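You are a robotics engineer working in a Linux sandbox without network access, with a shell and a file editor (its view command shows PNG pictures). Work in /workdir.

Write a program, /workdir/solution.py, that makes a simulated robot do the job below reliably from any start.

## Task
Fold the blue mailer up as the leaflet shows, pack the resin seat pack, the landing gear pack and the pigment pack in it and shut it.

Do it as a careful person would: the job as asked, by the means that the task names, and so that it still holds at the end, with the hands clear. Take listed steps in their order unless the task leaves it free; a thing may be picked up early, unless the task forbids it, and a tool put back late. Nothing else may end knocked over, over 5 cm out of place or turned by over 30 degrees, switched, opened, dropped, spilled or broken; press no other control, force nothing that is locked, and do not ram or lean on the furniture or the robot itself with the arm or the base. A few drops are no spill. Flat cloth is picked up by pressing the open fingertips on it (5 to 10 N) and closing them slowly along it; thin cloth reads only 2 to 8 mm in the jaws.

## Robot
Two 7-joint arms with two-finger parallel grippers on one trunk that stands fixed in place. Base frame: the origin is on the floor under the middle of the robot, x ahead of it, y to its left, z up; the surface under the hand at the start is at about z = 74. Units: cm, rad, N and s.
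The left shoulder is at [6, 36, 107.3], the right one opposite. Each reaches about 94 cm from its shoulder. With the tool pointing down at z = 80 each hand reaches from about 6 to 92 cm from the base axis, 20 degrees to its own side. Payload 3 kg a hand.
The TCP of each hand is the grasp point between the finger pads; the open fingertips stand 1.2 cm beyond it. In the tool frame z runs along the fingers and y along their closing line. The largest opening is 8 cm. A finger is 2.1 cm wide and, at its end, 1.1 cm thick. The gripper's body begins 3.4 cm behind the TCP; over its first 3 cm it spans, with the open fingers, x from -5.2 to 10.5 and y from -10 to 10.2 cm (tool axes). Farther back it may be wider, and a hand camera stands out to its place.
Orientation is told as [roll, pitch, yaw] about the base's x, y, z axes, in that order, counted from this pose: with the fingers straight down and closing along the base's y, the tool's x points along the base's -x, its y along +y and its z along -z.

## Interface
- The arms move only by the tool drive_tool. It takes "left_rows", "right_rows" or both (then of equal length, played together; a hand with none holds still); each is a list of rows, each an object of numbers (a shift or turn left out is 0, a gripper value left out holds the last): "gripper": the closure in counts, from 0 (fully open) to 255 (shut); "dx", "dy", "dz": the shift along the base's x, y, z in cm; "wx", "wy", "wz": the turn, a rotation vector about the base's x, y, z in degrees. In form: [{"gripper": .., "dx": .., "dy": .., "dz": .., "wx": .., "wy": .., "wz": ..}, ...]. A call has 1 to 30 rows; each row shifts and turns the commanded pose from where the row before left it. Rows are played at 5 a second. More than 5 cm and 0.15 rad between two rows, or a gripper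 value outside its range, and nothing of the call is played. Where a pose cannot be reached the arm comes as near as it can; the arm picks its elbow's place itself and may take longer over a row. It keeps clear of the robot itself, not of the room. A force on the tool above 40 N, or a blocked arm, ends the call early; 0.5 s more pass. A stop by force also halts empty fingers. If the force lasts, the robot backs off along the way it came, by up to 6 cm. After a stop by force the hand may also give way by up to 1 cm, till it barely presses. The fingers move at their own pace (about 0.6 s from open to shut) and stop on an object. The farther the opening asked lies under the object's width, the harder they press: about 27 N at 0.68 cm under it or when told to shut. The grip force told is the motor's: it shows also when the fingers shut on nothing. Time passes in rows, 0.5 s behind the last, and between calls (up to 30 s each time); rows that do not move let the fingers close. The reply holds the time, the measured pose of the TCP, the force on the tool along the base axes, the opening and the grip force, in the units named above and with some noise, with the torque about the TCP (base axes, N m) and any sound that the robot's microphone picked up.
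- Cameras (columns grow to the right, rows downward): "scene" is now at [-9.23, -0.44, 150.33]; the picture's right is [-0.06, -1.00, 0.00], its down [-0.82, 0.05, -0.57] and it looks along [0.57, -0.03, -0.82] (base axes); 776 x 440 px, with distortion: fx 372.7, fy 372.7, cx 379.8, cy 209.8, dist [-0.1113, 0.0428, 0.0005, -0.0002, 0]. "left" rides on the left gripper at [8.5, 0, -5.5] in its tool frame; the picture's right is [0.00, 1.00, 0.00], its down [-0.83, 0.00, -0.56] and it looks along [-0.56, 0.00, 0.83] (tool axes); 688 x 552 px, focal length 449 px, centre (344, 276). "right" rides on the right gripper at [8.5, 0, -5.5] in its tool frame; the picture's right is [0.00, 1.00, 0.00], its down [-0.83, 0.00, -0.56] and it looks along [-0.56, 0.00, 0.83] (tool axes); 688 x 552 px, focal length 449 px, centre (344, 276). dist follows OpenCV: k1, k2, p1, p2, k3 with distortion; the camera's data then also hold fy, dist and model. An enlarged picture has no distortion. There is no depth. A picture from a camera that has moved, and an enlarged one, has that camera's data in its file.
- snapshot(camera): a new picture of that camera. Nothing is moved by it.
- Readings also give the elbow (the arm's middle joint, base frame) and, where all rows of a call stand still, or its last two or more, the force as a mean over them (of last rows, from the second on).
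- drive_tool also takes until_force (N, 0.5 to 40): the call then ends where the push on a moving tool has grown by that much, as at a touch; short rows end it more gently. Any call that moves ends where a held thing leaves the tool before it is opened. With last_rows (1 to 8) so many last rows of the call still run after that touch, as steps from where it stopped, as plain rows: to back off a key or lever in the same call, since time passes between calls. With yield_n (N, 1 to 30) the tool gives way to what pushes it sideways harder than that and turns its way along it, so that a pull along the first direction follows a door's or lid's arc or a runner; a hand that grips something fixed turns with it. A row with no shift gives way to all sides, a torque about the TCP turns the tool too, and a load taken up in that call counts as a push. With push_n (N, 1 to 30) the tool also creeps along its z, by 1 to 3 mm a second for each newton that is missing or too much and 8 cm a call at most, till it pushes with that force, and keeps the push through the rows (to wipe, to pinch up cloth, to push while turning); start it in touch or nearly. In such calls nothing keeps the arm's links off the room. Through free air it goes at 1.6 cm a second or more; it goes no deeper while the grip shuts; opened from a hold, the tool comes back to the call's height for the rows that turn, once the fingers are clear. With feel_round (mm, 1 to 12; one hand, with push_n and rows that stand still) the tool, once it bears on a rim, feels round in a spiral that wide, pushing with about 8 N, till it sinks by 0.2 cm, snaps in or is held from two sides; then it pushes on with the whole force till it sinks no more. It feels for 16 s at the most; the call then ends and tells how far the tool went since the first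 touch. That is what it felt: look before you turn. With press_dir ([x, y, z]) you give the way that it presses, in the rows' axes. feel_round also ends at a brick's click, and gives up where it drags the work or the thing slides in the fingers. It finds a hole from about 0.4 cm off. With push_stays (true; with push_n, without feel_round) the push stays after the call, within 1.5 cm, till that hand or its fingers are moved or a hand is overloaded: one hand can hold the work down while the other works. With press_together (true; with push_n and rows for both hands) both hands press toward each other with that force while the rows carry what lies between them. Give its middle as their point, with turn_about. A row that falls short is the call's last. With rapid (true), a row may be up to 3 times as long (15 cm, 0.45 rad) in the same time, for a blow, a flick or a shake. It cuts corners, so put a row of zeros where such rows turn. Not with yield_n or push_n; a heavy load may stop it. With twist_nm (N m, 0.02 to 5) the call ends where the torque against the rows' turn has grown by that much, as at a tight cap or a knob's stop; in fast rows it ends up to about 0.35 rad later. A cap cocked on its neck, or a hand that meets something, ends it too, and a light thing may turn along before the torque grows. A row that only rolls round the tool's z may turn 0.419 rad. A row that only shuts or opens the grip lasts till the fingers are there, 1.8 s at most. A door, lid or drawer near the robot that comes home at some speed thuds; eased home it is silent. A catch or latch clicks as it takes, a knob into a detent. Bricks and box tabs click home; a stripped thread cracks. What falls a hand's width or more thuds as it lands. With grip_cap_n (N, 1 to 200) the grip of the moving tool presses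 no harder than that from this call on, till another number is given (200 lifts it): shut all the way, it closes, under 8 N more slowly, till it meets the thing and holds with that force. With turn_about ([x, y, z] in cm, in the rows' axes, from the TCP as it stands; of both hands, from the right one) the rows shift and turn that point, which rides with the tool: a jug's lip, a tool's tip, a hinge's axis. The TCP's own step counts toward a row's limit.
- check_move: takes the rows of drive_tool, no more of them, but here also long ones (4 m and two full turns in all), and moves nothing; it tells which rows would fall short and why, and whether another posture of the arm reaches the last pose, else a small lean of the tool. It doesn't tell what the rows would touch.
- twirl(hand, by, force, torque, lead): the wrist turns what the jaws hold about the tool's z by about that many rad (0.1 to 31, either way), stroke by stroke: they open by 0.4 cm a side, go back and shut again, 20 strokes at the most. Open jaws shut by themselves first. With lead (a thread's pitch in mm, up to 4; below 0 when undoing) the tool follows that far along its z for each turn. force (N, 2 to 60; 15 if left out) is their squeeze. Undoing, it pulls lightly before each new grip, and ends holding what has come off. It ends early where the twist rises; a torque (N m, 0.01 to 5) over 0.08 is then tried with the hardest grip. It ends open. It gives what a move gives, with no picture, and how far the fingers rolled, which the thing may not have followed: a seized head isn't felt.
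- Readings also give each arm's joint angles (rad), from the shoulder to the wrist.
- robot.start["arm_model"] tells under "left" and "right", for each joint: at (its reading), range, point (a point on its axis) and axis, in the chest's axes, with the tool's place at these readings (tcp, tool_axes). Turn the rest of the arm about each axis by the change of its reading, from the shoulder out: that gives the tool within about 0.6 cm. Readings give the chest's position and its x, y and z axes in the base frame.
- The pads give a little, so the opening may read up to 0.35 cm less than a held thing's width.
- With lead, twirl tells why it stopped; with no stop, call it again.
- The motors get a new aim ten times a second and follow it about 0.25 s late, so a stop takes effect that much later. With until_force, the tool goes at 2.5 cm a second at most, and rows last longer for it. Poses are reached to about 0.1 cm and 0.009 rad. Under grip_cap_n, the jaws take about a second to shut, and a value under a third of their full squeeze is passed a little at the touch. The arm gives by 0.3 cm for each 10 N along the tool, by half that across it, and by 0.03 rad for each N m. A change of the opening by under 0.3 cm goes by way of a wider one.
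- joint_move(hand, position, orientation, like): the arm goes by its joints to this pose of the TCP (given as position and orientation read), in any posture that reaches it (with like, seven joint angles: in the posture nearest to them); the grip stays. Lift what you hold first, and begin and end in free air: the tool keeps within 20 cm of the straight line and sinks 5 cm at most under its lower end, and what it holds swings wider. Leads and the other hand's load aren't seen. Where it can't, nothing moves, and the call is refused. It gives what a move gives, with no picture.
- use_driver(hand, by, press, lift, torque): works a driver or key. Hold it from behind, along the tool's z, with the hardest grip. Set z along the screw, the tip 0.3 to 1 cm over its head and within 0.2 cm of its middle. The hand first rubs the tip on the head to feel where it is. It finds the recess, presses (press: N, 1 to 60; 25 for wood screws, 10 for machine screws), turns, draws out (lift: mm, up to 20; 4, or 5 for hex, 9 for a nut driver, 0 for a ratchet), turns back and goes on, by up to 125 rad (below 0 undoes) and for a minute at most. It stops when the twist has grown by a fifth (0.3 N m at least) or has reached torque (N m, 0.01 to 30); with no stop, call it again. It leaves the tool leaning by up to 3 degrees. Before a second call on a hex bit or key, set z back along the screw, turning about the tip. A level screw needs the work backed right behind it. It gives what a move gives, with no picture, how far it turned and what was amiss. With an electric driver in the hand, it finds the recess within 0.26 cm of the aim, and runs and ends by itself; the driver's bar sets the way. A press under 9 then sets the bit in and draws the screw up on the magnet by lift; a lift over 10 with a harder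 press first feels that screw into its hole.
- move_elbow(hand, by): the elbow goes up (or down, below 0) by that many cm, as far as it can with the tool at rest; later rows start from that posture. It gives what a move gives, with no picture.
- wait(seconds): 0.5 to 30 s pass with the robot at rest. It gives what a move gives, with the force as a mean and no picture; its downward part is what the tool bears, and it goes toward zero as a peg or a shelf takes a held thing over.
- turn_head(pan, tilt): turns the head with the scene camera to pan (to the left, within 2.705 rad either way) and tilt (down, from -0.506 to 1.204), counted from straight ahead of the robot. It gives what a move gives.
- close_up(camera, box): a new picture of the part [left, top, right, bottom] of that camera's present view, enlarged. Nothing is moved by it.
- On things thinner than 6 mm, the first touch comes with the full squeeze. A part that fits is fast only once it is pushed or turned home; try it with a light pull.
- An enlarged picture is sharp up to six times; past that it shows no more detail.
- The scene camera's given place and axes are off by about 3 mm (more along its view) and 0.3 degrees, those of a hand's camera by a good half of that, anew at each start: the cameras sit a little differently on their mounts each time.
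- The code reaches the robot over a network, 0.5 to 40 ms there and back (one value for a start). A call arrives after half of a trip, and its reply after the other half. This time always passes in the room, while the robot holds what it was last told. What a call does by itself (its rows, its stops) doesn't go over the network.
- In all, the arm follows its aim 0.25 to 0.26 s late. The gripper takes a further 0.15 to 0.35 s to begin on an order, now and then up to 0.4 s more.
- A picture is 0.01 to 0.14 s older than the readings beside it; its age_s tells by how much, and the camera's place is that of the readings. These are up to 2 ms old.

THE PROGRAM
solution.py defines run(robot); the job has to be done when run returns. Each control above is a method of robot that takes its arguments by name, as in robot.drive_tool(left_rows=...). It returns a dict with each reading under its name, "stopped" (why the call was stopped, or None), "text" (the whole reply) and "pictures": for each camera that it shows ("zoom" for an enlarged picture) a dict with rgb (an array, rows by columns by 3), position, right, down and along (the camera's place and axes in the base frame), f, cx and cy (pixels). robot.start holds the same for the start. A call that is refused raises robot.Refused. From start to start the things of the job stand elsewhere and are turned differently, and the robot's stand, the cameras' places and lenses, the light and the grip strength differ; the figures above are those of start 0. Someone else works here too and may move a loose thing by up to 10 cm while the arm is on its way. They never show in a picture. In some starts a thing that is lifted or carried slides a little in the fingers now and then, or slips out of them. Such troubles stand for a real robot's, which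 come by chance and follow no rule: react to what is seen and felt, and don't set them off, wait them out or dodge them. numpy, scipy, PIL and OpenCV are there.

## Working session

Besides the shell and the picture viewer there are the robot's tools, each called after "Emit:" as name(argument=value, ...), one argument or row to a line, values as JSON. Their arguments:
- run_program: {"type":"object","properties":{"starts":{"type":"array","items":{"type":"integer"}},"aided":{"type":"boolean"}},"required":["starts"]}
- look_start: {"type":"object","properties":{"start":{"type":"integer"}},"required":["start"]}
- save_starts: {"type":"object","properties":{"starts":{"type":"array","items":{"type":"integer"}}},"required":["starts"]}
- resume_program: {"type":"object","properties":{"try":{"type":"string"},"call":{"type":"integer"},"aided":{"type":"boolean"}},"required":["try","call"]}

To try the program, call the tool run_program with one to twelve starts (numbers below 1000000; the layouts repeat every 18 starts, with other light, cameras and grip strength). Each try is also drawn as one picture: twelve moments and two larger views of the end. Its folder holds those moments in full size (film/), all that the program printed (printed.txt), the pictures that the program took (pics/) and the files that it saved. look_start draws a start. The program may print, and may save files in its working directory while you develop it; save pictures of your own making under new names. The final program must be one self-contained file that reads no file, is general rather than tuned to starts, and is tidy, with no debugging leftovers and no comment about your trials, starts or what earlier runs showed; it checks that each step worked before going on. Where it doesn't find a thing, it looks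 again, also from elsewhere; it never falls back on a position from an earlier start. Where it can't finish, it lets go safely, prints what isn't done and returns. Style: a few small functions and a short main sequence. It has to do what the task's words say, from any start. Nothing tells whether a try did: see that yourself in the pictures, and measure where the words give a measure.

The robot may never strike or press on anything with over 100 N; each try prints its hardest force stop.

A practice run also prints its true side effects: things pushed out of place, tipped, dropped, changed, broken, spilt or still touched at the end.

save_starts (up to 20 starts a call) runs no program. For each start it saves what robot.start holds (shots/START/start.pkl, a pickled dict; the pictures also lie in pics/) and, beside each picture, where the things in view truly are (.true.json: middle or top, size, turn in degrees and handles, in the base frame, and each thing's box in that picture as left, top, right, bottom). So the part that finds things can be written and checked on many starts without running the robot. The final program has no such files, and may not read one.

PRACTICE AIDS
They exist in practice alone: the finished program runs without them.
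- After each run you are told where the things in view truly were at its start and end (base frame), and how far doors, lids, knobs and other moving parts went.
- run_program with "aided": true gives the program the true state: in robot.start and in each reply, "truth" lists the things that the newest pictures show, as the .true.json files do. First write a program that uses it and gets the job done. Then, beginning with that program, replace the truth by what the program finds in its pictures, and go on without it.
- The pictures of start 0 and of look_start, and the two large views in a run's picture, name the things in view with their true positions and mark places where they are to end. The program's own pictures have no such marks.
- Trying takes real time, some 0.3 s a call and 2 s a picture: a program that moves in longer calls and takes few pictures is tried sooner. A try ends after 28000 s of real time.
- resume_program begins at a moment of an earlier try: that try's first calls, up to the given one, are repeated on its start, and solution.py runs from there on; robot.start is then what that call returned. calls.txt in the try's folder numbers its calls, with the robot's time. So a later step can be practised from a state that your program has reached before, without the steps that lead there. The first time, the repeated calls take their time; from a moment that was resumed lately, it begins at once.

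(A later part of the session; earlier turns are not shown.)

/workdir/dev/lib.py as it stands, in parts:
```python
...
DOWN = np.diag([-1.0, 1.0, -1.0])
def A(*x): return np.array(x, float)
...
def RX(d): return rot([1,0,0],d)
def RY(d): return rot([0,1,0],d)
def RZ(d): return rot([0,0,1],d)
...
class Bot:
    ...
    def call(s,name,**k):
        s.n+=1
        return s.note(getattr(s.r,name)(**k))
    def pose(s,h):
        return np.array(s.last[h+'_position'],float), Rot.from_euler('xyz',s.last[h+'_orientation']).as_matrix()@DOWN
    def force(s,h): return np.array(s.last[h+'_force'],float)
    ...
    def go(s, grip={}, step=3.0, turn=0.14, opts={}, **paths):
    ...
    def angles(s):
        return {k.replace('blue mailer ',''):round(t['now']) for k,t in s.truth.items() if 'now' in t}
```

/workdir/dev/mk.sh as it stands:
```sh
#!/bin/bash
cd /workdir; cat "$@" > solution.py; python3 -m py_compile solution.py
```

View /workdir/pics/s.png

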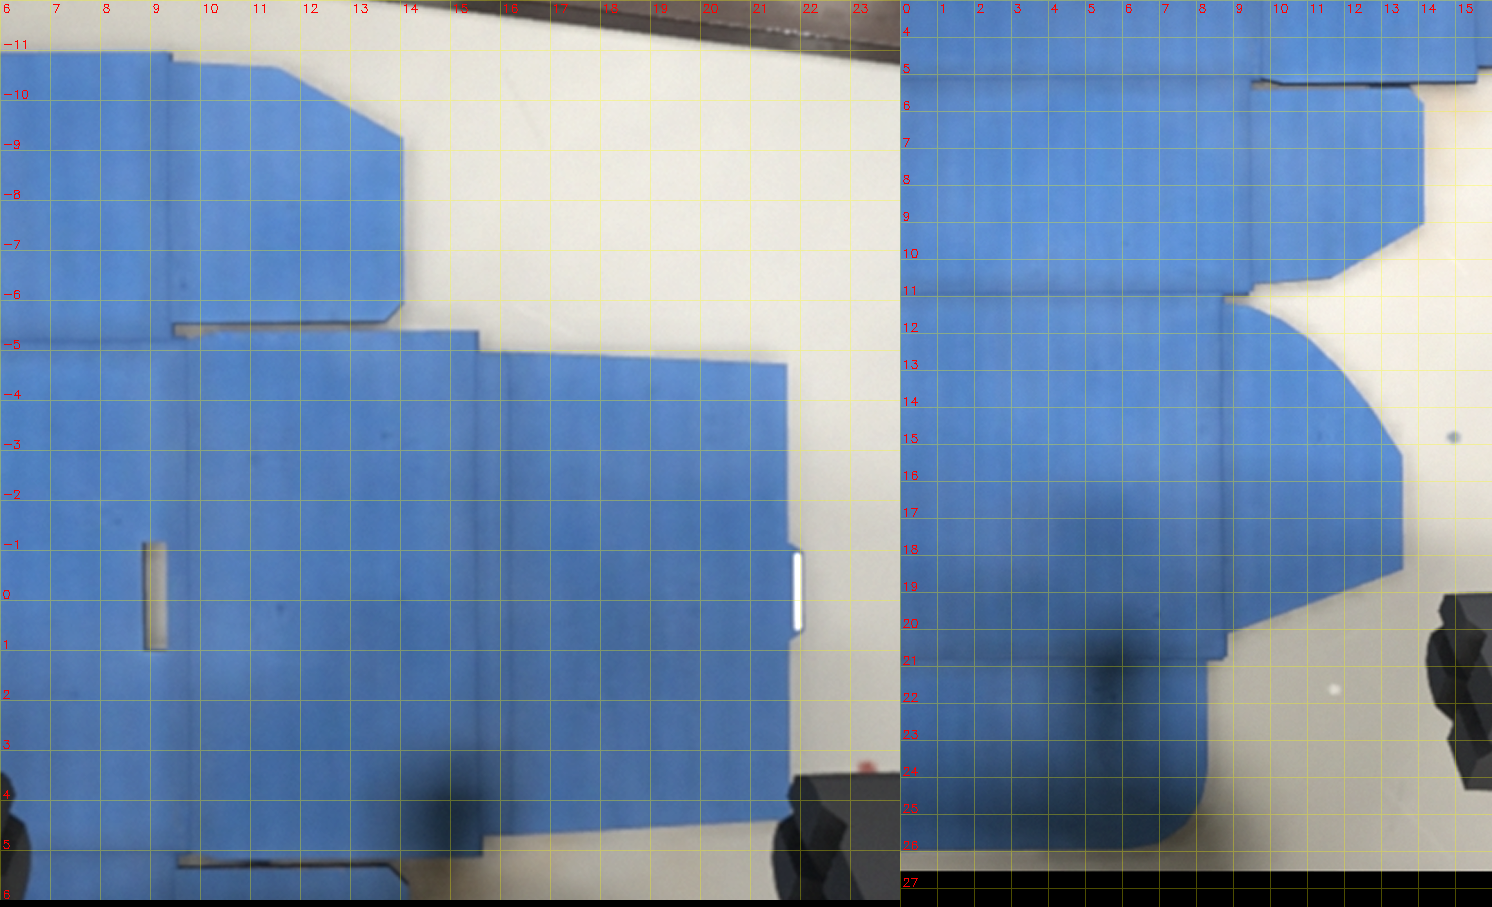

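View /workdir/pics/s2.png

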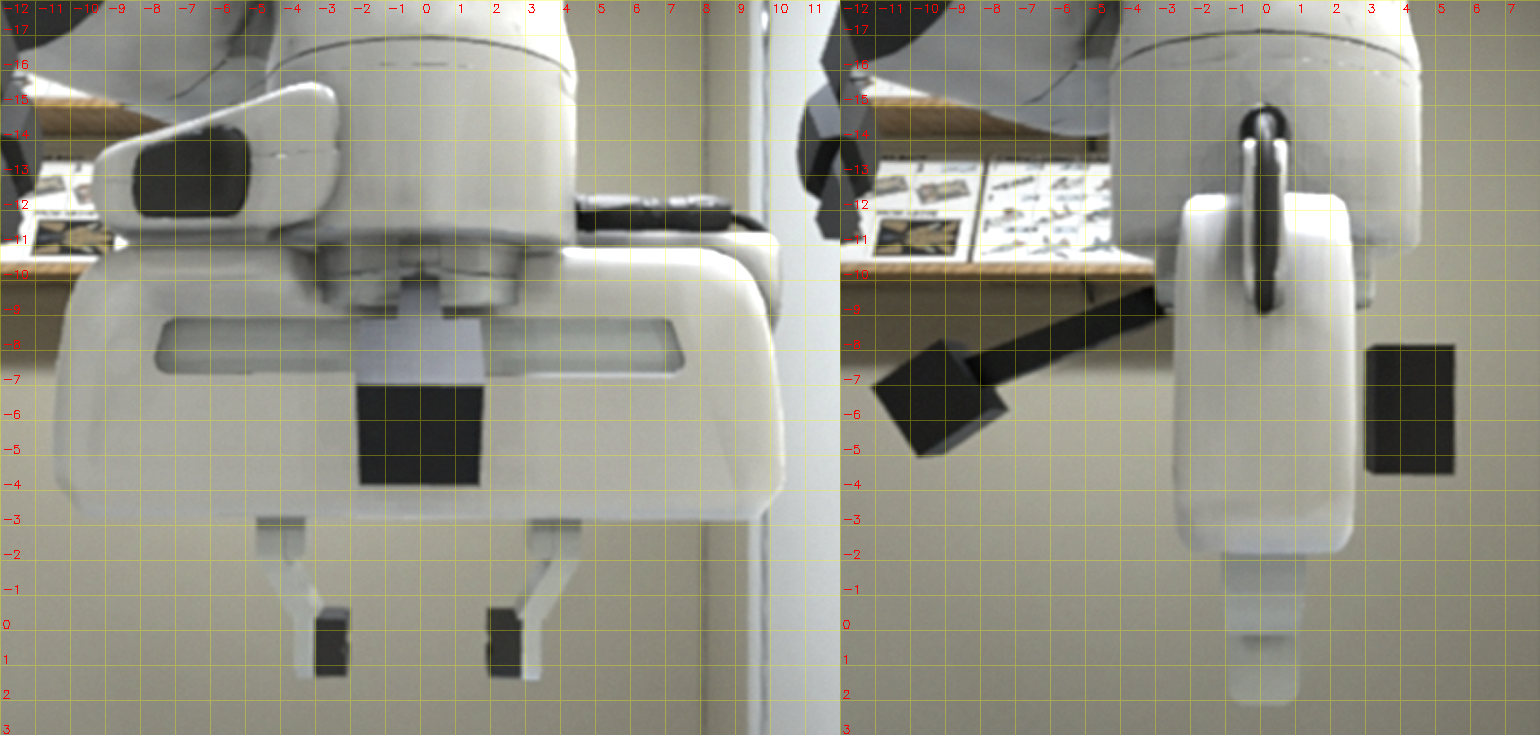

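```bash
cd /workdir; pip list 2>/dev/null | head -30; cat > dev/e2.py <<'EOF'
def run(robot):
    b=Bot(robot)
    m=b.truth['blue mailer']; c=A(*m['centre']); c[2]=74; M=RZ(m['yaw']+90)
    def W(x,y,z,R): return (c+M@A(x,y,z),M@R)
    def show(tag):
        b.call('snapshot',camera='left'); 
        print(tag,b.n,b.angles(),b.truth['blue mailer']['centre'],b.truth['blue mailer']['yaw'],'FL',M.T@b.force('left'),'FR',M.T@b.force('right'),'pL',M.T@(b.pose('left')[0]-c),'cmd',M.T@(b.cmd['left'][0]-c))
    RR=RX(20)@RZ(-90)@DOWN
    RL=DOWN
    b.go(left=W(-13,7,12,RL),right=W(1,-8,12,RR),grip={'left':255,'right':255})
    b.go(left=W(-12.5,7,2.5,RL),right=W(1,-8,3,RR))
    r=b.go(right=W(1,-8,0.5,RR),step=0.3,opts=dict(until_force=10)); print(M.T@(b.pose('right')[0]-c),b.force('right'))
    r=b.call('drive_tool',right_rows=[{}]*3,push_n=15,press_dir=[0,0,-1],push_stays=True); print(r['text'][-300:]); print(M.T@(b.pose('right')[0]-c),b.force('right'))
    r=b.go(left=W(-12.5,7,0.5,RL),step=0.2,opts=dict(until_force=2)); print(r['text'][:200]);show('table')
    z0=b.pose('left')[0][2]-74
    b.go(left=W(-12.5,7,z0+0.05,RL)); show('up')
    b.go(left=W(-11.3,7,z0+0.05,RL),step=0.15,opts=dict(until_force=4)); show('edge')
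    p=M.T@(b.pose('left')[0]-c)
    for th in (8,16,24):
        t=np.radians(th)
        b.go(left=W(p[0]+5.8*(1-np.cos(t))+0.03,7,p[2]+5.8*np.sin(t),RL),step=0.4); show(th)
    for x,z in ((-10,3.6),(-8.5,4.2),(-7,4.5),(-6.2,4.8),(-8,4.8),(-10,4.8),(-12,4.8)):
        b.go(left=W(x,7,z,RL),step=0.6); show((x,z))
    for k in range(3):
        b.call('wait',seconds=5); show('wait')
EOF
dev/mk.sh dev/lib.py dev/e2.py
```

```text
(no output)
```

Emit:
run_program(
  starts=[13],
  aided=true,
)

```text
start 13: the program ran to its end; ended at 43 s after 36 calls; force stops 0; side effects: mailer is still touched; picture: runs/004_start13/film.png
truly, at the start (base frame, cm): blue mailer middle [53.3, 16.5, 74.1], turned -83.0 degrees; resin seat pack middle [51.8, -32.4, 75.2], turned 169.0 degrees; blue mailer inside top [53.7, 16.5, 74.3], turned -83.0 degrees; landing gear pack middle [52.7, -25.3, 75.2], turned 172.0 degrees; pigment pack middle [53.7, -18.2, 75.2], turned 175.0 degrees; spares tray middle [52.7, -25.3, 74.4], turned 172.0 degrees; blue mailer left outer wall middle [51.7, 29.1, 74.1], turned to -0.0 degrees (shut 90.0, open 0.0); blue mailer front wall middle [45.4, 15.4, 74.1], turned to 0.0 degrees (shut 90.0, open 0.0); blue mailer left front ear middle [44.0, 27.1, 74.1], turned to -0.0 degrees (shut 90.0, open 0.0); blue mailer left wall top middle [51.3, 32.3, 74.1], turned to -0.0 degrees (shut 90.0, open 0.0); blue mailer left back ear middle [59.7, 29.1, 74.1], turned to 0.0 degrees (shut 90.0, open 0.0); blue mailer back wall middle [61.3, 17.5, 74.1], turned to -0.0 degrees (shut 90.0, open 0.0); blue mailer left inner wall middle [50.9, 35.5, 74.1], turned to -0.0 degrees (shut 90.0, open 0.0); blue mailer right inner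 wall middle [55.8, -2.5, 74.1], turned to -0.0 degrees (shut 90.0, open 0.0); blue mailer right front ear middle [47.0, 3.8, 74.1], turned to -0.0 degrees (shut 90.0, open 0.0); blue mailer right outer wall middle [55.0, 3.8, 74.1], turned to -0.0 degrees (shut 90.0, open 0.0)
truly, at the end (base frame, cm): blue mailer middle [53.7, 16.6, 74.1], turned -85.0 degrees; resin seat pack middle [51.8, -32.4, 75.2], turned 169.0 degrees; blue mailer inside top [54.1, 16.6, 74.3], turned -85.0 degrees; landing gear pack middle [52.7, -25.3, 75.2], turned 172.0 degrees; pigment pack middle [53.7, -18.2, 75.2], turned 175.0 degrees; blue mailer right outer wall middle [54.9, 3.9, 74.1], turned to 0.0 degrees (shut 90.0, open 0.0); blue mailer right back ear middle [62.7, 5.6, 74.2], turned to 0.0 degrees (shut 90.0, open 0.0); blue mailer right wall top middle [55.2, 0.6, 74.2], turned to -0.0 degrees (shut 90.0, open 0.0); blue mailer left front ear middle [44.8, 27.5, 74.2], turned to -0.0 degrees (shut 90.0, open 0.0); blue mailer front wall middle [45.7, 15.8, 74.2], turned to 0.1 degrees (shut 90.0, open 0.0); blue mailer right front ear middle [46.9, 4.1, 74.2], turned to 0.0 degrees (shut 90.0, open 0.0); blue mailer back wall middle [61.8, 17.3, 74.1], turned to 0.0 degrees (shut 90.0, open 0.0); blue mailer right inner wall middle [55.5, -2.5, 74.2], turned to -0.0 degrees (shut 90.0, open 0.0); blue mailer left outer wall middle [52.6, 29.3, 74.2], turned to -0.0 degrees (shut 90.0, open 0.0); blue mailer left wall top middle [52.3, 32.5, 74.2], turned to -0.0 degrees (shut 90.0, open 0.0); blue mailer lid middle [69.6, 18.0, 74.2], turned to -0.0 degrees (shut 90.0, open 0.0)
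truly, parts that move: blue mailer left outer wall turns from 90 (shut) to 0 (open) degrees: -0 at the start, -0 to -0 on the way, -0 at the end; blue mailer front wall turns from 90 (shut) to 0 (open) degrees: 0 at the start, 0 to 0.1 on the way, 0.1 at the end; blue mailer left front ear turns from 90 (shut) to 0 (open) degrees: -0 at the start, -0 to -0 on the way, -0 at the end; blue mailer left wall top turns from 90 (shut) to 0 (open) degrees: -0 at the start, -0 to -0 on the way, -0 at the end; blue mailer left back ear turns from 90 (shut) to 0 (open) degrees: 0 at the start, 0 to 0 on the way, 0 at the end; blue mailer back wall turns from 90 (shut) to 0 (open) degrees: -0 at the start, -0 to -0 on the way, 0 at the end; blue mailer left inner wall turns from 90 (shut) to 0 (open) degrees: -0 at the start, -0 to -0 on the way, -0 at the end; blue mailer right inner wall turns from 90 (shut) to 0 (open) degrees: -0 at the start, -0 to -0 on the way, -0 at the end
85.0 FL [-0.4   0.05 -0.8 ] FR [ 0.11  0.09 14.2 ] pL [-6.11  6.95  4.77] cmd [-6.2  7.   4.8]
(-8, 4.8) 26 {'left outer wall': 0, 'front wall': 0, 'left front ear': 0, 'left wall top': 0, 'left back ear': 0, 'back wall': 0, 'left inner wall': 0, 'right inner wall': 0, 'right front ear': 0, 'right outer wall': 0, 'right back ear': 0, 'right wall top': 0, 'right lid wing': 0} [53.7, 16.6, 74.1] -85.0 FL [-0.48  0.16 -0.3 ] FR [ 0.32 -0.64 14.5 ] pL [-7.94  6.99  4.78] cmd [-8.   7.   4.8]
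(-10, 4.8) 28 {'left outer wall': 0, 'front wall': 0, 'left front ear': 0, 'left wall top': 0, 'left back ear': 0, 'back wall': 0, 'left inner wall': 0, 'right inner wall': 0, 'right front ear': 0, 'right outer wall': 0, 'right back ear': 0, 'right wall top': 0, 'right lid wing': 0} [53.7, 16.6, 74.1] -85.0 FL [ 0.16 -0.32  0.3 ] FR [ 0.83  1.01 13.4 ] pL [-10.     6.91   4.78] cmd [-10.    7.    4.8]
(-12, 4.8) 30 {'left outer wall': 0, 'front wall': 0, 'left front ear': 0, 'left wall top': 0, 'left back ear': 0, 'back wall': 0, 'left inner wall': 0, 'right inner wall': 0, 'right front ear': 0, 'right outer wall': 0, 'right back ear': 0, 'right wall top': 0, 'right lid wing': 0} [53.7, 16.6, 74.1] -85.0 FL [-0.62 -0.13  0.  ] FR [ 1.3   0.75 14.9 ] pL [-12.04   7.04   4.71] cmd [-12.    7.    4.8]
wait 32 {'left outer wall': 0, 'front wall': 0, 'left front ear': 0, 'left wall top': 0, 'left back ear': 0, 'back wall': 0, 'left inner wall': 0, 'right inner wall': 0, 'right front ear': 0, 'right outer wall': 0, 'right back ear': 0, 'right wall top': 0, 'right lid wing': 0} [53.7, 16.6, 74.1] -85.0 FL [ 0.2  -0.02  0.  ] FR [ 0.85  0.4  14.4 ] pL [-12.04   7.04   4.71] cmd [-12.    7.    4.8]
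wait 34 {'left outer wall': 0, 'front wall': 0, 'left front ear': 0, 'left wall top': 0, 'left back ear': 0, 'back wall': 0, 'left inner wall': 0, 'right inner wall': 0, 'right front ear': 0, 'right outer wall': 0, 'right back ear': 0, 'right wall top': 0, 'right lid wing': 0} [53.7, 16.6, 74.1] -85.0 FL [-0.04  0.51 -0.1 ] FR [-0.78  0.2  14.2 ] pL [-12.04   7.04   4.71] cmd [-12.    7.    4.8]
wait 36 {'left outer wall': 0, 'front wall': 0, 'left front ear': 0, 'left wall top': 0, 'left back ear': 0, 'back wall': 0, 'left inner wall': 0, 'right inner wall': 0, 'right front ear': 0, 'right outer wall': 0, 'right back ear': 0, 'right wall top': 0, 'right lid wing': 0} [53.7, 16.6, 74.1] -85.0 FL [-0.28  1.04 -0.6 ] FR [-0.79  0.1  14.6 ] pL [-12.04   7.04   4.71] cmd [-12.    7.    4.8]
```

```bash
cd /workdir; sed -E "s/\{.*'front wall': (-?[0-9]+).*\}/fw=\1/" runs/004_start13/printed.txt | head -40
```

```text
  [3] stopped: stopped in row 8 (right hand): the force on the tool changed by as much as was asked; the commanded pose now lies on the row's line, as far along as the tool got
[ 1.11 -8.1   1.81] [ 0.3 -0.9  1.4]
: [0.517, 0.801, 0.215, 1.833, 0.421, 0.361, 1.716]
right_elbow: [29.86, -20.42, 123.49]
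right joints allow a turn about the tool's z of: [0.698, -6.283]
chest position: [-0.02, -0.0, 107.29]
chest axes: [[1.0, 0.0, 0.0003], [0.0, 1.0, 0.0001], [-0.0003, -0.0001, 1.0]]
head pan, tilt: [0.044, 0.876]
[ 1.08 -8.09  1.77] [-2.3 -1.3 15.5]
  [5] stopped: stopped in row 8 (left hand): the force on the tool changed by as much as was asked; the commanded pose now lies on the row's line, as far along as the tool got
time: 9.9
left_position: [40.25, 21.96, 75.21]
left_orientation: [0.002, 0.002, 0.119]
left_force: [0.2, 0.6, -0.9]
left_ft_torque: [0.0, 0.0, 0.02]
left_width: 0.01
left_gripper_force: 21.0
left_join
table 6 fw=0 [53.3, 16.5, 74.1] -83.0 FL [ 0.27  0.57 -0.9 ] FR [-2.93 -0.85 15.1 ] pL [-12.29   7.01   1.21] cmd [-12.29   7.01   1.21]
up 8 fw=0 [53.3, 16.5, 74.1] -83.0 FL [-0.55 -0.34 -0.2 ] FR [-1.79  0.22 15.4 ] pL [-12.51   7.07   1.34] cmd [-12.5    7.     1.26]
edge 10 fw=0 [53.7, 16.6, 74.1] -85.0 FL [-2.01 -0.76  0.2 ] FR [-0.16  0.32 14.8 ] pL [-11.38   6.99   1.3 ] cmd [-11.3    7.     1.26]
8 12 fw=0 [53.7, 16.6, 74.1] -85.0 FL [-0.56 -0.44  0.  ] FR [ 0.09  0.69 14.5 ] pL [-11.38   7.06   2.08] cmd [-11.3    7.     2.11]
16 14 fw=0 [53.7, 16.6, 74.1] -85.0 FL [-0.3   0.04 -0.2 ] FR [-0.46  0.36 14.2 ] pL [-11.1    6.98   2.94] cmd [-11.13   7.     2.9 ]
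24 16 fw=0 [53.7, 16.6, 74.1] -85.0 FL [-0.47  0.26 -0.3 ] FR [ 0.06 -1.12 14.6 ] pL [-10.83   6.94   3.71] cmd [-10.85   7.     3.66]
(-10, 3.6) 18 fw=0 [53.7, 16.6, 74.1] -85.0 FL [ 0.2  -0.02  0.1 ] FR [-0.49 -0.75 15.1 ] pL [-9.89  6.97  3.65] cmd [-10.    7.    3.6]
(-8.5, 4.2) 20 fw=0 [53.7, 16.6, 74.1] -85.0 FL [-0.8  -0.81 -0.2 ] FR [-0.6   0.07 14.4 ] pL [-8.5   7.05  4.19] cmd [-8.5  7.   4.2]
(-7, 4.5) 22 fw=0 [53.7, 16.6, 74.1] -85.0 FL [ 0.26 -0.33 -0.8 ] FR [ 0.52  0.14 15.4 ] pL [-7.02  6.9   4.44] cmd [-7.   7.   4.5]
(-6.2, 4.8) 24 fw=0 [53.7, 16.6, 74.1] -85.0 FL [-0.4   0.05 -0.8 ] FR [ 0.11  0.09 14.2 ] pL [-6.11  6.95  4.77] cmd [-6.2  7.   4.8]
(-8, 4.8) 26 fw=0 [53.7, 16.6, 74.1] -85.0 FL [-0.48  0.16 -0.3 ] FR [ 0.32 -0.64 14.5 ] pL [-7.94  6.99  4.78] cmd [-8.   7.   4.8]
(-10, 4.8) 28 fw=0 [53.7, 16.6, 74.1] -85.0 FL [ 0.16 -0.32  0.3 ] FR [ 0.83  1.01 13.4 ] pL [-10.     6.91   4.78] cmd [-10.    7.    4.8]
(-12, 4.8) 30 fw=0 [53.7, 16.6, 74.1] -85.0 FL [-0.62 -0.13  0.  ] FR [ 1.3   0.75 14.9 ] pL [-12.04   7.04   4.71] cmd [-12.    7.    4.8]
wait 32 fw=0 [53.7, 16.6, 74.1] -85.0 FL [ 0.2  -0.02  0.  ] FR [ 0.85  0.4  14.4 ] pL [-12.04   7.04   4.71] cmd [-12.    7.    4.8]
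wait 34 fw=0 [53.7, 16.6, 74.1] -85.0 FL [-0.04  0.51 -0.1 ] FR [-0.78  0.2  14.2 ] pL [-12.04   7.04   4.71] cmd [-12.    7.    4.8]
wait 36 fw=0 [53.7, 16.6, 74.1] -85.0 FL [-0.28  1.04 -0.6 ] FR [-0.79  0.1  14.6 ] pL [-12.04   7.04   4.71] cmd [-12.    7.    4.8]
```

View /workdir/runs/004_start13/film.png

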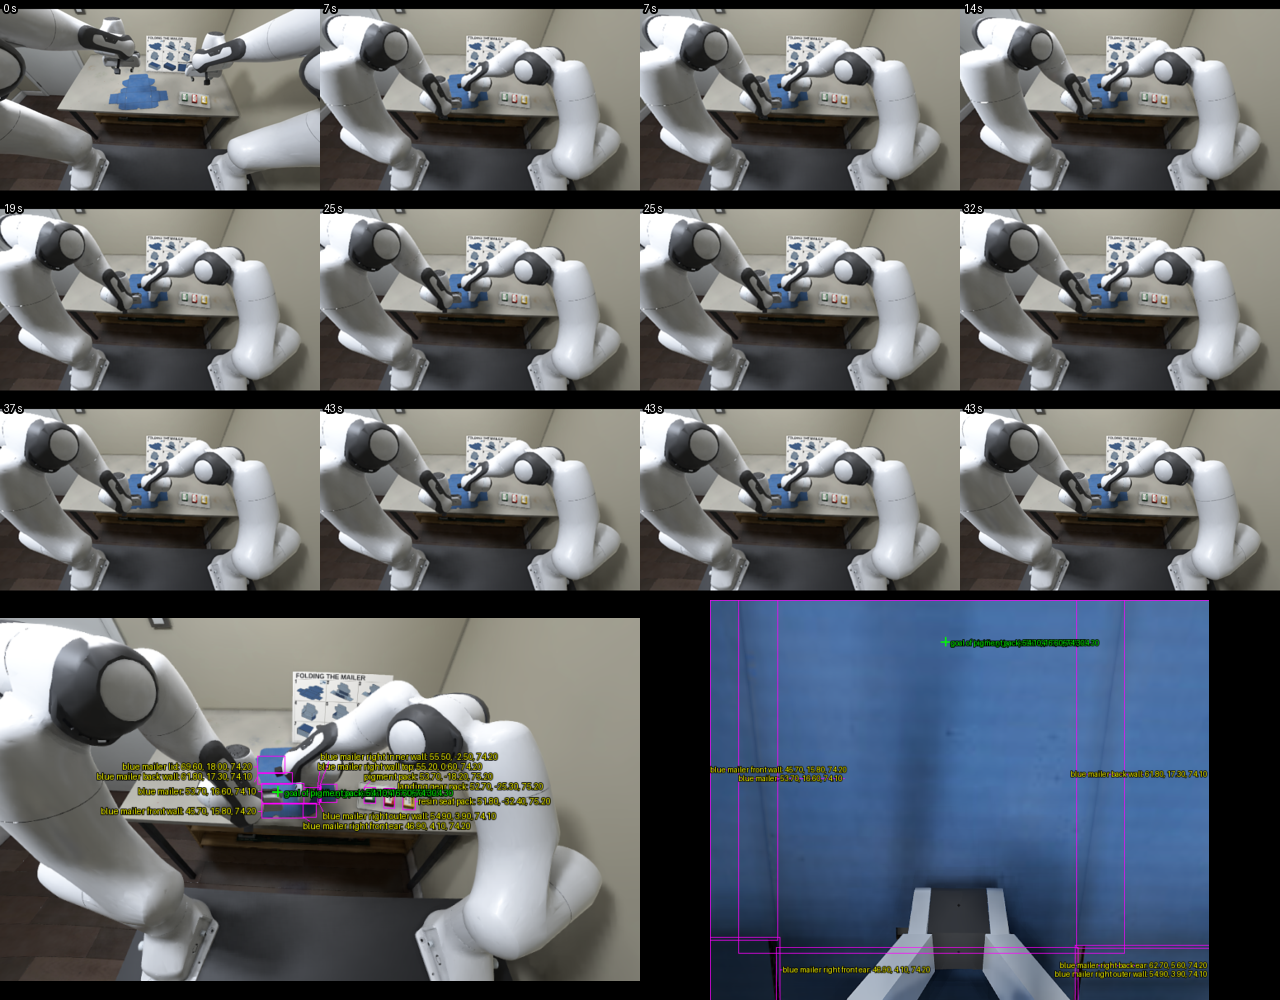

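```bash
cd /workdir; cat > dev/e2.py <<'EOF'
def run(robot):
    b=Bot(robot)
    m=b.truth['blue mailer']; c=A(*m['centre']); c[2]=74; M=RZ(m['yaw']+90)
    def W(x,y,z,R): return (c+M@A(x,y,z),M@R)
    def show(tag):
        b.call('snapshot',camera='right'); 
        print(tag,b.angles()['front wall'],b.truth['blue mailer']['centre'],b.truth['blue mailer']['yaw'],'FL',(M.T@b.force('left')).round(1),'pL',M.T@(b.pose('left')[0]-c),file=open('log.txt','a'))
    RR=RX(30)@RZ(-90)@DOWN
    RL=DOWN
    Y=3.5
    b.go(left=W(-13,Y,12,RL),right=W(0,-8,12,RR),grip={'left':255,'right':60})
    b.go(left=W(-12.5,Y,2.5,RL),right=W(0,-8,3,RR))
    r=b.go(right=W(0,-8,0.5,RR),step=0.3,opts=dict(until_force=10))
    r=b.call('drive_tool',right_rows=[{}]*3,push_n=25,press_dir=[0,0,-1],push_stays=True)
    b.go(left=W(-12.5,Y,1.27,RL),step=.5); show('up')
    b.go(left=W(-11.3,Y,1.27,RL),step=0.1,opts=dict(until_force=5)); show('edge')
    p=M.T@(b.pose('left')[0]-c)
    for th in (4,8,16,24):
        t=np.radians(th)
        b.go(left=W(p[0]+5.8*(1-np.cos(t))+0.08,Y,p[2]+5.8*np.sin(t),RL),step=0.2); show(th)
    for x,z in ((-10,3.6),(-8.5,4.2),(-10,4.2),(-12,4.2),(-8.5,4.2),(-7,4.5),(-6.2,4.8),(-8,4.8),(-10,4.8),(-12,4.8)):
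        b.go(left=W(x,Y,z,RL),step=0.6); show((x,z))
    for k in range(2):
        b.call('wait',seconds=10); show('wait')
    for x,z in ((-6.2,4.8),(-5,4.8),(-4,4.8),(-3,4.8),(-10,4.8)):
        b.go(left=W(x,Y,z,RL),step=0.6); show((x,z))
    for k in range(2):
        b.call('wait',seconds=10); show('wait')
EOF
dev/mk.sh dev/lib.py dev/e2.py
```

```text
(no output)
```

Emit:
run_program(
  starts=[13],
  aided=true,
)

```text
start 13: the program ran to its end; ended at 78 s after 54 calls; force stops 0; side effects: mailer is still touched; picture: runs/005_start13/film.png
truly, at the start (base frame, cm): blue mailer middle [53.3, 16.5, 74.1], turned -83.0 degrees; resin seat pack middle [51.8, -32.4, 75.2], turned 169.0 degrees; blue mailer inside top [53.7, 16.5, 74.3], turned -83.0 degrees; landing gear pack middle [52.7, -25.3, 75.2], turned 172.0 degrees; pigment pack middle [53.7, -18.2, 75.2], turned 175.0 degrees; spares tray middle [52.7, -25.3, 74.4], turned 172.0 degrees; blue mailer left outer wall middle [51.7, 29.1, 74.1], turned to -0.0 degrees (shut 90.0, open 0.0); blue mailer front wall middle [45.4, 15.4, 74.1], turned to 0.0 degrees (shut 90.0, open 0.0); blue mailer left front ear middle [44.0, 27.1, 74.1], turned to -0.0 degrees (shut 90.0, open 0.0); blue mailer left wall top middle [51.3, 32.3, 74.1], turned to -0.0 degrees (shut 90.0, open 0.0); blue mailer left back ear middle [59.7, 29.1, 74.1], turned to 0.0 degrees (shut 90.0, open 0.0); blue mailer back wall middle [61.3, 17.5, 74.1], turned to -0.0 degrees (shut 90.0, open 0.0); blue mailer left inner wall middle [50.9, 35.5, 74.1], turned to -0.0 degrees (shut 90.0, open 0.0); blue mailer right inner wall middle [55.8, -2.5, 74.1], turned to -0.0 degrees (shut 90.0, open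 0.0); blue mailer right front ear middle [47.0, 3.8, 74.1], turned to -0.0 degrees (shut 90.0, open 0.0); blue mailer right outer wall middle [55.0, 3.8, 74.1], turned to -0.0 degrees (shut 90.0, open 0.0)
truly, at the end (base frame, cm): blue mailer middle [54.0, 16.3, 74.1], turned -83.0 degrees; resin seat pack middle [51.8, -32.4, 75.2], turned 169.0 degrees; blue mailer inside top [54.4, 16.4, 74.3], turned -83.0 degrees; landing gear pack middle [52.7, -25.3, 75.2], turned 172.0 degrees; pigment pack middle [53.7, -18.2, 75.2], turned 175.0 degrees; blue mailer right outer wall middle [55.6, 3.7, 74.2], turned to 0.1 degrees (shut 90.0, open 0.0); blue mailer front wall middle [46.1, 15.4, 74.2], turned to 0.1 degrees (shut 90.0, open 0.0); blue mailer right wall top middle [56.0, 0.5, 74.2], turned to -0.0 degrees (shut 90.0, open 0.0); blue mailer right front ear middle [47.6, 3.7, 74.2], turned to 0.1 degrees (shut 90.0, open 0.0); blue mailer right back ear middle [63.3, 5.6, 74.2], turned to 0.1 degrees (shut 90.0, open 0.0); blue mailer left front ear middle [44.7, 27.0, 74.2], turned to -0.0 degrees (shut 90.0, open 0.0); blue mailer right inner wall middle [56.3, -2.7, 74.2], turned to -0.0 degrees (shut 90.0, open 0.0); blue mailer back wall middle [62.0, 17.3, 74.2], turned to 0.0 degrees (shut 90.0, open 0.0); blue mailer left outer wall middle [52.5, 29.0, 74.2], turned to 0.2 degrees (shut 90.0, open 0.0); blue mailer right lid wing middle [71.2, 7.5, 74.2], turned to 0.0 degrees (shut 90.0, open 0.0); blue mailer left wall top middle [52.1, 32.2, 74.2], turned to -0.0 degrees (shut 90.0, open 0.0)
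truly, parts that move: blue mailer left outer wall turns from 90 (shut) to 0 (open) degrees: -0 at the start, -0 to 0.2 on the way, 0.2 at the end; blue mailer front wall turns from 90 (shut) to 0 (open) degrees: 0 at the start, 0 to 0.1 on the way, 0.1 at the end; blue mailer left front ear turns from 90 (shut) to 0 (open) degrees: -0 at the start, -0 to -0 on the way, -0 at the end; blue mailer left wall top turns from 90 (shut) to 0 (open) degrees: -0 at the start, -0 to -0 on the way, -0 at the end; blue mailer left back ear turns from 90 (shut) to 0 (open) degrees: 0 at the start, 0 to 0 on the way, -0 at the end; blue mailer back wall turns from 90 (shut) to 0 (open) degrees: -0 at the start, -0 to 0.1 on the way, 0 at the end; blue mailer left inner wall turns from 90 (shut) to 0 (open) degrees: -0 at the start, -0 to -0 on the way, -0 at the end; blue mailer right inner wall turns from 90 (shut) to 0 (open) degrees: -0 at the start, -0 to -0 on the way, -0 at the end
  [3] stopped: stopped in row 8 (right hand): the force on the tool changed by as much as was asked; the commanded pose now lies on the row's line, as far along as the tool got
  [7] stopped: stopped in row 1 (left hand): the force on the tool changed by as much as was asked; the commanded pose now lies on the row's line, as far along as the tool got
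```

```bash
cd /workdir; d=$(ls -d runs/* | tail -1); ls $d; cat $d/log.txt
```

```text
calls.txt
film
film.png
log.txt
pics
printed.txt
solution.py
up 0 [53.3, 16.5, 74.1] -83.0 FL [ 0.1  0.8 -0.1] pL [-12.45   3.48   1.23]
edge 0 [53.3, 16.5, 74.1] -83.0 FL [0.4 0.5 0.3] pL [-12.44   3.47   1.22]
4 0 [53.3, 16.5, 74.1] -83.0 FL [-1.  -0.2  0.2] pL [-12.43   3.45   1.55]
8 0 [53.3, 16.5, 74.1] -83.0 FL [ 1.2 -0.2 -0.5] pL [-12.42   3.54   1.92]
16 0 [53.3, 16.5, 74.1] -83.0 FL [-0.1  0.2  1. ] pL [-12.15   3.48   2.81]
24 0 [53.3, 16.5, 74.1] -83.0 FL [-0.2 -0.1 -0.6] pL [-11.81   3.57   3.55]
(-10, 3.6) 0 [53.3, 16.5, 74.1] -83.0 FL [ 0.4 -0.3 -0.7] pL [-10.    3.6   3.5]
(-8.5, 4.2) 0 [53.3, 16.5, 74.1] -83.0 FL [0.5 0.3 0.1] pL [-8.55  3.62  4.14]
(-10, 4.2) 0 [53.4, 16.5, 74.1] -83.0 FL [-0.6 -0.7 -0.1] pL [-10.11   3.5    4.05]
(-12, 4.2) 0 [53.4, 16.5, 74.1] -83.0 FL [-0.1  0.1  0. ] pL [-12.     3.62   4.21]
(-8.5, 4.2) 0 [53.4, 16.5, 74.1] -83.0 FL [ 0.1  0.1 -0.5] pL [-8.66  3.62  4.1 ]
(-7, 4.5) 0 [53.4, 16.5, 74.1] -83.0 FL [-0.1  0.2 -0.1] pL [-7.19  3.49  4.45]
(-6.2, 4.8) 0 [53.4, 16.5, 74.1] -83.0 FL [-4.6  1.8 -0.1] pL [-6.51  3.55  4.64]
(-8, 4.8) 0 [53.4, 16.5, 74.1] -83.0 FL [0.8 0.4 0.8] pL [-8.11  3.56  4.63]
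(-10, 4.8) 0 [53.4, 16.5, 74.1] -83.0 FL [ 0.9 -0.1  0.5] pL [-10.18   3.61   4.76]
(-12, 4.8) 0 [53.4, 16.5, 74.1] -83.0 FL [-0.7 -0.7  0. ] pL [-12.22   3.59   4.76]
wait 0 [53.4, 16.5, 74.1] -83.0 FL [ 0.4  0.6 -0.4] pL [-12.25   3.58   4.78]
wait 0 [53.4, 16.5, 74.1] -83.0 FL [0.1 0.5 0.5] pL [-12.25   3.58   4.78]
(-6.2, 4.8) 0 [53.4, 16.5, 74.1] -83.0 FL [-3.6  0.5 -0.4] pL [-6.51  3.56  4.8 ]
(-5, 4.8) 0 [53.8, 16.5, 74.1] -83.0 FL [-14.6   2.4   1.2] pL [-5.56  3.5   4.72]
(-4, 4.8) 0 [54.0, 16.4, 74.1] -83.0 FL [-22.3   1.6   1.8] pL [-4.88  3.5   4.68]
(-3, 4.8) 0 [54.3, 16.3, 74.1] -84.0 FL [-29.7   3.1   3.8] pL [-4.12  3.41  4.65]
(-10, 4.8) 0 [54.2, 16.3, 74.1] -83.0 FL [-0.5  0.8  0.2] pL [-9.95  3.48  4.76]
wait 0 [54.1, 16.3, 74.1] -83.0 FL [ 0.3  0.7 -0.2] pL [-9.94  3.48  4.76]
wait 0 [54.0, 16.3, 74.1] -83.0 FL [ 0.1  0.3 -1. ] pL [-9.94  3.48  4.76]
```

```bash
cd /workdir; cat > dev/e3.py <<'EOF'
def run(robot):
    b=Bot(robot); f=open('log.txt','w')
    def show(tag):
        p,R=b.pose('left')
        print(tag,p-b.cmd['left'][0],np.degrees(Rot.from_matrix(R@b.cmd['left'][1].T).as_rotvec()),b.last['left_elbow'],b.last['time'],file=f,flush=True)
    P=A(45,20,80); R=RZ(-80)@DOWN
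    b.go(left=(P,R)); show('go')
    for k in range(3):
        b.go(left=(P,R)); show('still')
    b.call('wait',seconds=2); show('wait')
    for k in range(4):
        b.go(left=(P+A(3,0,0),R)); show('+x')
        b.go(left=(P,R)); show('-x')
    for k in range(1,7):
        b.go(left=(P+A(0,0,-.03*k),R)); show('dz')
    for k in range(1,7):
        b.go(left=(P+A(.03*k,0,-.18),R)); show('dx')
    b.go(left=(P+A(3,0,0),R),step=.2); show('slow+x')
    b.go(left=(P,R),step=.2); show('slow-x')
    b.go(left=[(P+A(0,3,0),R)]*4); show('+y hold')
    b.go(left=[(P,R)]*4); show('-y hold')
    b.go(left=(P+A(0,0,3),R),step=.2,opts=dict(until_force=5)); show('uf')
    b.go(left=(P,R),step=.2,opts=dict(until_force=5)); show('uf')
    for k in range(5):
        b.call('drive_tool',left_rows=[{}]*4); print(b.force('left'),b.last['left_ft_torque'],file=f)
    for k in range(3):
        b.call('wait',seconds=2); print(b.force('left'),b.last['left_ft_torque'],file=f)
    r=b.call('check_move',left_rows=[{'dx':30,'wy':-70},{'dx':30}]); print(r,file=f)
    r=b.call('move_elbow',hand='left',by=-5); show('elbow')
    for k in range(3):
        b.go(left=(P+A(3,0,0),R)); show('+x')
        b.go(left=(P,R)); show('-x')
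    f.close()
EOF
dev/mk.sh dev/lib.py dev/e3.py
```

```text
(no output)
```

Emit:
run_program(
  starts=[13],
)

```text
start 13: the program ran to its end; ended at 59 s after 47 calls; force stops 0; side effects: none; picture: runs/006_start13/film.png
truly, at the start (base frame, cm): blue mailer middle [53.3, 16.5, 74.1], turned -83.0 degrees; resin seat pack middle [51.8, -32.4, 75.2], turned 169.0 degrees; blue mailer inside top [53.7, 16.5, 74.3], turned -83.0 degrees; landing gear pack middle [52.7, -25.3, 75.2], turned 172.0 degrees; pigment pack middle [53.7, -18.2, 75.2], turned 175.0 degrees; spares tray middle [52.7, -25.3, 74.4], turned 172.0 degrees; blue mailer left outer wall middle [51.7, 29.1, 74.1], turned to -0.0 degrees (shut 90.0, open 0.0); blue mailer front wall middle [45.4, 15.4, 74.1], turned to 0.0 degrees (shut 90.0, open 0.0); blue mailer left front ear middle [44.0, 27.1, 74.1], turned to -0.0 degrees (shut 90.0, open 0.0); blue mailer left wall top middle [51.3, 32.3, 74.1], turned to -0.0 degrees (shut 90.0, open 0.0); blue mailer left back ear middle [59.7, 29.1, 74.1], turned to 0.0 degrees (shut 90.0, open 0.0); blue mailer back wall middle [61.3, 17.5, 74.1], turned to -0.0 degrees (shut 90.0, open 0.0); blue mailer left inner wall middle [50.9, 35.5, 74.1], turned to -0.0 degrees (shut 90.0, open 0.0); blue mailer right inner wall middle [55.8, -2.5, 74.1], turned to -0.0 degrees (shut 90.0, open 0.0); blue mailer right front ear middle [47.0, 3.8, 74.1], turned to -0.0 degrees (shut 90.0, open 0.0); blue mailer right outer wall middle [55.0, 3.8, 74.1], turned to -0.0 degrees (shut 90.0, open 0.0)
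truly, at the end (base frame, cm): blue mailer middle [53.3, 16.5, 74.1], turned -83.0 degrees; resin seat pack middle [51.8, -32.4, 75.2], turned 169.0 degrees; blue mailer inside top [53.7, 16.5, 74.3], turned -83.0 degrees; landing gear pack middle [52.7, -25.3, 75.2], turned 172.0 degrees; pigment pack middle [53.7, -18.2, 75.2], turned 175.0 degrees; blue mailer front wall middle [45.4, 15.4, 74.1], turned to 0.0 degrees (shut 90.0, open 0.0); blue mailer left front ear middle [44.0, 27.1, 74.1], turned to -0.0 degrees (shut 90.0, open 0.0); blue mailer left outer wall middle [51.7, 29.1, 74.1], turned to -0.0 degrees (shut 90.0, open 0.0); blue mailer left wall top middle [51.3, 32.3, 74.1], turned to -0.0 degrees (shut 90.0, open 0.0); blue mailer right front ear middle [47.0, 3.8, 74.1], turned to -0.0 degrees (shut 90.0, open 0.0); blue mailer back wall middle [61.3, 17.5, 74.1], turned to -0.0 degrees (shut 90.0, open 0.0); blue mailer left inner wall middle [50.9, 35.5, 74.1], turned to -0.0 degrees (shut 90.0, open 0.0); blue mailer left back ear middle [59.7, 29.1, 74.1], turned to 0.0 degrees (shut 90.0, open 0.0); blue mailer right outer wall middle [55.0, 3.8, 74.1], turned to -0.0 degrees (shut 90.0, open 0.0); blue mailer right wall top middle [55.4, 0.6, 74.1], turned to -0.0 degrees (shut 90.0, open 0.0); blue mailer right back ear middle [62.7, 5.9, 74.1], turned to 0.0 degrees (shut 90.0, open 0.0)
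truly, parts that move: blue mailer left outer wall turns from 90 (shut) to 0 (open) degrees: -0 at the start, -0 to -0 on the way, -0 at the end; blue mailer front wall turns from 90 (shut) to 0 (open) degrees: 0 at the start, 0 to 0 on the way, 0 at the end; blue mailer left front ear turns from 90 (shut) to 0 (open) degrees: -0 at the start, -0 to -0 on the way, -0 at the end; blue mailer left wall top turns from 90 (shut) to 0 (open) degrees: -0 at the start, -0 to -0 on the way, -0 at the end; blue mailer left back ear turns from 90 (shut) to 0 (open) degrees: 0 at the start, 0 to 0 on the way, 0 at the end; blue mailer back wall turns from 90 (shut) to 0 (open) degrees: -0 at the start, -0 to -0 on the way, -0 at the end; blue mailer left inner wall turns from 90 (shut) to 0 (open) degrees: -0 at the start, -0 to -0 on the way, -0 at the end; blue mailer right inner wall turns from 90 (shut) to 0 (open) degrees: -0 at the start, -0 to -0 on the way, -0 at the end
```

```bash
cd /workdir; d=$(ls -d runs/* | tail -1); cat $d/log.txt
```

```text
go [ 0.06 -0.21 -0.2 ] [-0.21  0.2  -0.1 ] [21.6, 31.3, 135.82] 2.7
still [ 0.05 -0.18 -0.18] [-0.26  0.13  0.19] [21.6, 31.3, 135.82] 3.4
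still [ 0.06 -0.18 -0.18] [-0.26  0.13  0.19] [21.6, 31.3, 135.82] 4.2
still [ 0.06 -0.18 -0.18] [-0.26  0.13  0.19] [21.6, 31.3, 135.82] 4.9
wait [ 0.06 -0.18 -0.18] [-0.26  0.13  0.19] [21.6, 31.3, 135.82] 7.4
+x [ 0.27 -0.1   0.05] [-0.22  0.25  0.13] [22.58, 31.32, 134.78] 8.1
-x [ 0.15 -0.17  0.08] [-0.18  0.03  0.07] [21.24, 31.26, 135.71] 8.9
+x [ 0.06 -0.31  0.29] [-0.28  0.24  0.19] [22.12, 31.42, 135.05] 9.6
-x [-0.06 -0.24  0.11] [-0.19  0.08  0.07] [20.9, 31.27, 135.81] 10.3
+x [ 0.04 -0.19  0.12] [-0.24  0.36  0.13] [22.4, 31.35, 135.04] 11.0
-x [-0.03 -0.08  0.1 ] [-0.19  0.08  0.07] [21.0, 31.31, 135.68] 11.8
+x [ 0.01 -0.08  0.17] [-0.3   0.35  0.13] [22.74, 31.57, 134.74] 12.5
-x [ 0.13 -0.09  0.12] [-0.19  0.08  0.19] [21.12, 31.4, 135.79] 13.2
dz [ 0.08 -0.09  0.07] [-0.22  0.25  0.19] [21.17, 31.39, 135.91] 13.9
dz [ 0.09 -0.09  0.1 ] [-0.2   0.14  0.19] [21.17, 31.39, 135.91] 14.7
dz [ 0.09 -0.11  0.02] [-0.2   0.14  0.19] [21.51, 31.61, 135.58] 15.4
dz [ 0.1  -0.07 -0.03] [-0.2   0.14  0.19] [21.26, 31.25, 135.66] 16.1
dz [ 0.1  -0.06  0.  ] [-0.2   0.14  0.19] [21.26, 31.25, 135.66] 16.9
dz [ 0.1  -0.06  0.03] [-0.2   0.14  0.19] [21.26, 31.25, 135.66] 17.6
dx [ 0.07 -0.09 -0.08] [-0.2   0.14  0.19] [21.4, 31.38, 135.39] 18.3
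dx [ 0.03 -0.08 -0.07] [-0.2   0.14  0.19] [21.4, 31.38, 135.39] 19.0
dx [ 0.   -0.08 -0.07] [-0.2   0.14  0.19] [21.4, 31.38, 135.39] 19.8
dx [-0.03 -0.08 -0.07] [-0.2   0.14  0.19] [21.4, 31.38, 135.39] 20.5
dx [ 0.05  0.04 -0.1 ] [-0.22  0.25  0.19] [21.56, 31.39, 135.39] 21.2
dx [ 0.01  0.03 -0.1 ] [-0.2   0.14  0.19] [21.56, 31.39, 135.39] 21.9
slow+x [ 0.04 -0.04 -0.09] [-0.22  0.25  0.19] [22.65, 31.44, 134.75] 25.4
slow-x [ 0.14  0.01 -0.1 ] [-0.27  0.19  0.07] [21.31, 31.44, 135.56] 29.0
+y hold [ 0.35 -0.01 -0.07] [-0.26  0.13  0.19] [21.38, 32.52, 136.07] 30.3
-y hold [0.21 0.01 0.01] [-0.22  0.25  0.07] [21.3, 31.43, 135.87] 31.6
uf [ 0.18  0.04 -0.08] [-0.22  0.25  0.19] [18.67, 32.19, 136.73] 35.2
uf [ 0.   -0.04 -0.07] [-0.21  0.2   0.19] [21.34, 31.31, 135.78] 38.7
[-0.8  0.  -0.6] [0.04, 0.0, 0.0]
[ 0.3  0.5 -0.4] [0.03, 0.0, 0.02]
[ 0.2 -0.2 -0.3] [-0.01, -0.03, -0.04]
[ 0.1 -0.6  0.2] [0.01, -0.02, 0.01]
[-0.2 -0.1 -0.9] [-0.01, -0.01, -0.01]
[ 0.4 -0.1  0.3] [0.0, 0.02, 0.01]
[ 0.6 -0.5 -0.1] [0.0, -0.02, 0.0]
[-0.5 -0.2 -0.9] [-0.04, 0.01, -0.01]
{'stopped': None, 'text': 'left hand would fall short: row 2 (row 2: joint 2 at its end (1 is at the shoulder); short by 11.0 cm and 0.0 rad; no clear posture reaches the last pose from here)', 'left hand would fall short': 'row 2 (row 2: joint 2 at its end (1 is at the shoulder); short by 11.0 cm and 0.0 rad; no clear posture reaches the last pose from here)', 'pictures': {}}
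elbow [-0.02 -0.04 -0.08] [0.11 0.02 0.07] [25.59, 47.07, 131.12] 55.0
+x [ 0.22 -0.07 -0.21] [0.07 0.25 0.19] [26.83, 47.51, 129.5] 55.7
-x [ 0.08 -0.07 -0.17] [ 0.13 -0.09  0.19] [25.59, 47.22, 130.93] 56.4
+x [-0.08 -0.04 -0.17] [0.07 0.25 0.24] [26.55, 47.32, 129.66] 57.2
-x [-0.18 -0.06 -0.01] [ 0.13 -0.09  0.24] [25.57, 46.41, 131.0] 57.9
+x [ 0.06 -0.15  0.25] [0.08 0.19 0.13] [26.66, 47.32, 129.99] 58.6
-x [ 0.01 -0.23  0.29] [0.11 0.02 0.19] [25.26, 46.9, 131.19] 59.4
```

```bash
cd /workdir; cat > dev/e2.py <<'EOF'
def run(robot):
    b=Bot(robot); f=open('log.txt','w')
    m=b.truth['blue mailer']; c=A(*m['centre']); c[2]=74; M=RZ(m['yaw']+90)
    def W(x,y,z,R): return (c+M@A(x,y,z),M@R)
    def show(tag):
        b.call('snapshot',camera='right'); 
        print(b.n,tag,b.truth['blue mailer front wall']['now'],b.truth['blue mailer']['centre'],b.truth['blue mailer']['yaw'],'FL',(M.T@b.force('left')).round(1),'pL',M.T@(b.pose('left')[0]-c),file=f,flush=True)
    def sync(): b.cmd['left']=(b.pose('left')[0],b.cmd['left'][1])
    RR=RX(30)@RZ(-90)@DOWN
    RL=RY(-4)@RZ(-90)@DOWN
    Y=6
    def T(x,z,R=RL):  # lower edge of the near pad at x,z
        p=A(x,Y,z)-R@A(0,-4,1.2)
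        return W(*p,R)
    b.go(left=T(-13,12),right=W(0,-8,12,RR),grip={'left':0,'right':60})
    b.go(left=T(-12,1.2),right=W(0,-8,3,RR))
    r=b.go(right=W(0,-8,0.5,RR),step=0.3,opts=dict(until_force=10))
    r=b.call('drive_tool',right_rows=[{}]*3,push_n=25,press_dir=[0,0,-1],push_stays=True)
    b.go(left=T(-12,-.5),step=.2,opts=dict(until_force=3)); show('table')
    p,R=b.cmd['left']
    b.go(left=(p+M@A(1.2,0,0),R),step=0.2,opts=dict(push_n=1.5,press_dir=[0,0,-1])); sync(); show('edge')
    for k in range(5):
        p,R=b.cmd['left']
        b.go(left=(p+M@A(0,0,.5),R),step=0.1,opts=dict(push_n=5,press_dir=list(M@A(1,0,0)))); sync(); show(k)
    RM=RY(-4)@RZ(-90)@DOWN
    for x,z in ((-9.5,2.5),(-8.5,2.8),(-12,2.8),(-8.5,2.8),(-7,3.5),(-12,3.5),(-7,3.5),(-5.3,4),(-7,4),(-8,4),(-12,4)):
        b.go(left=T(x,z),step=0.6); show((x,z))
    for k in range(2):
        b.call('wait',seconds=10); show('wait')
    for x,z in ((-5.3,4),(-4,4),(-3,4),(-10,4)):
        b.go(left=T(x,z),step=0.6); show((x,z))
    for k in range(2):
        b.call('wait',seconds=10); show('wait')
EOF
dev/mk.sh dev/lib.py dev/e2.py
```

```text
(no output)
```

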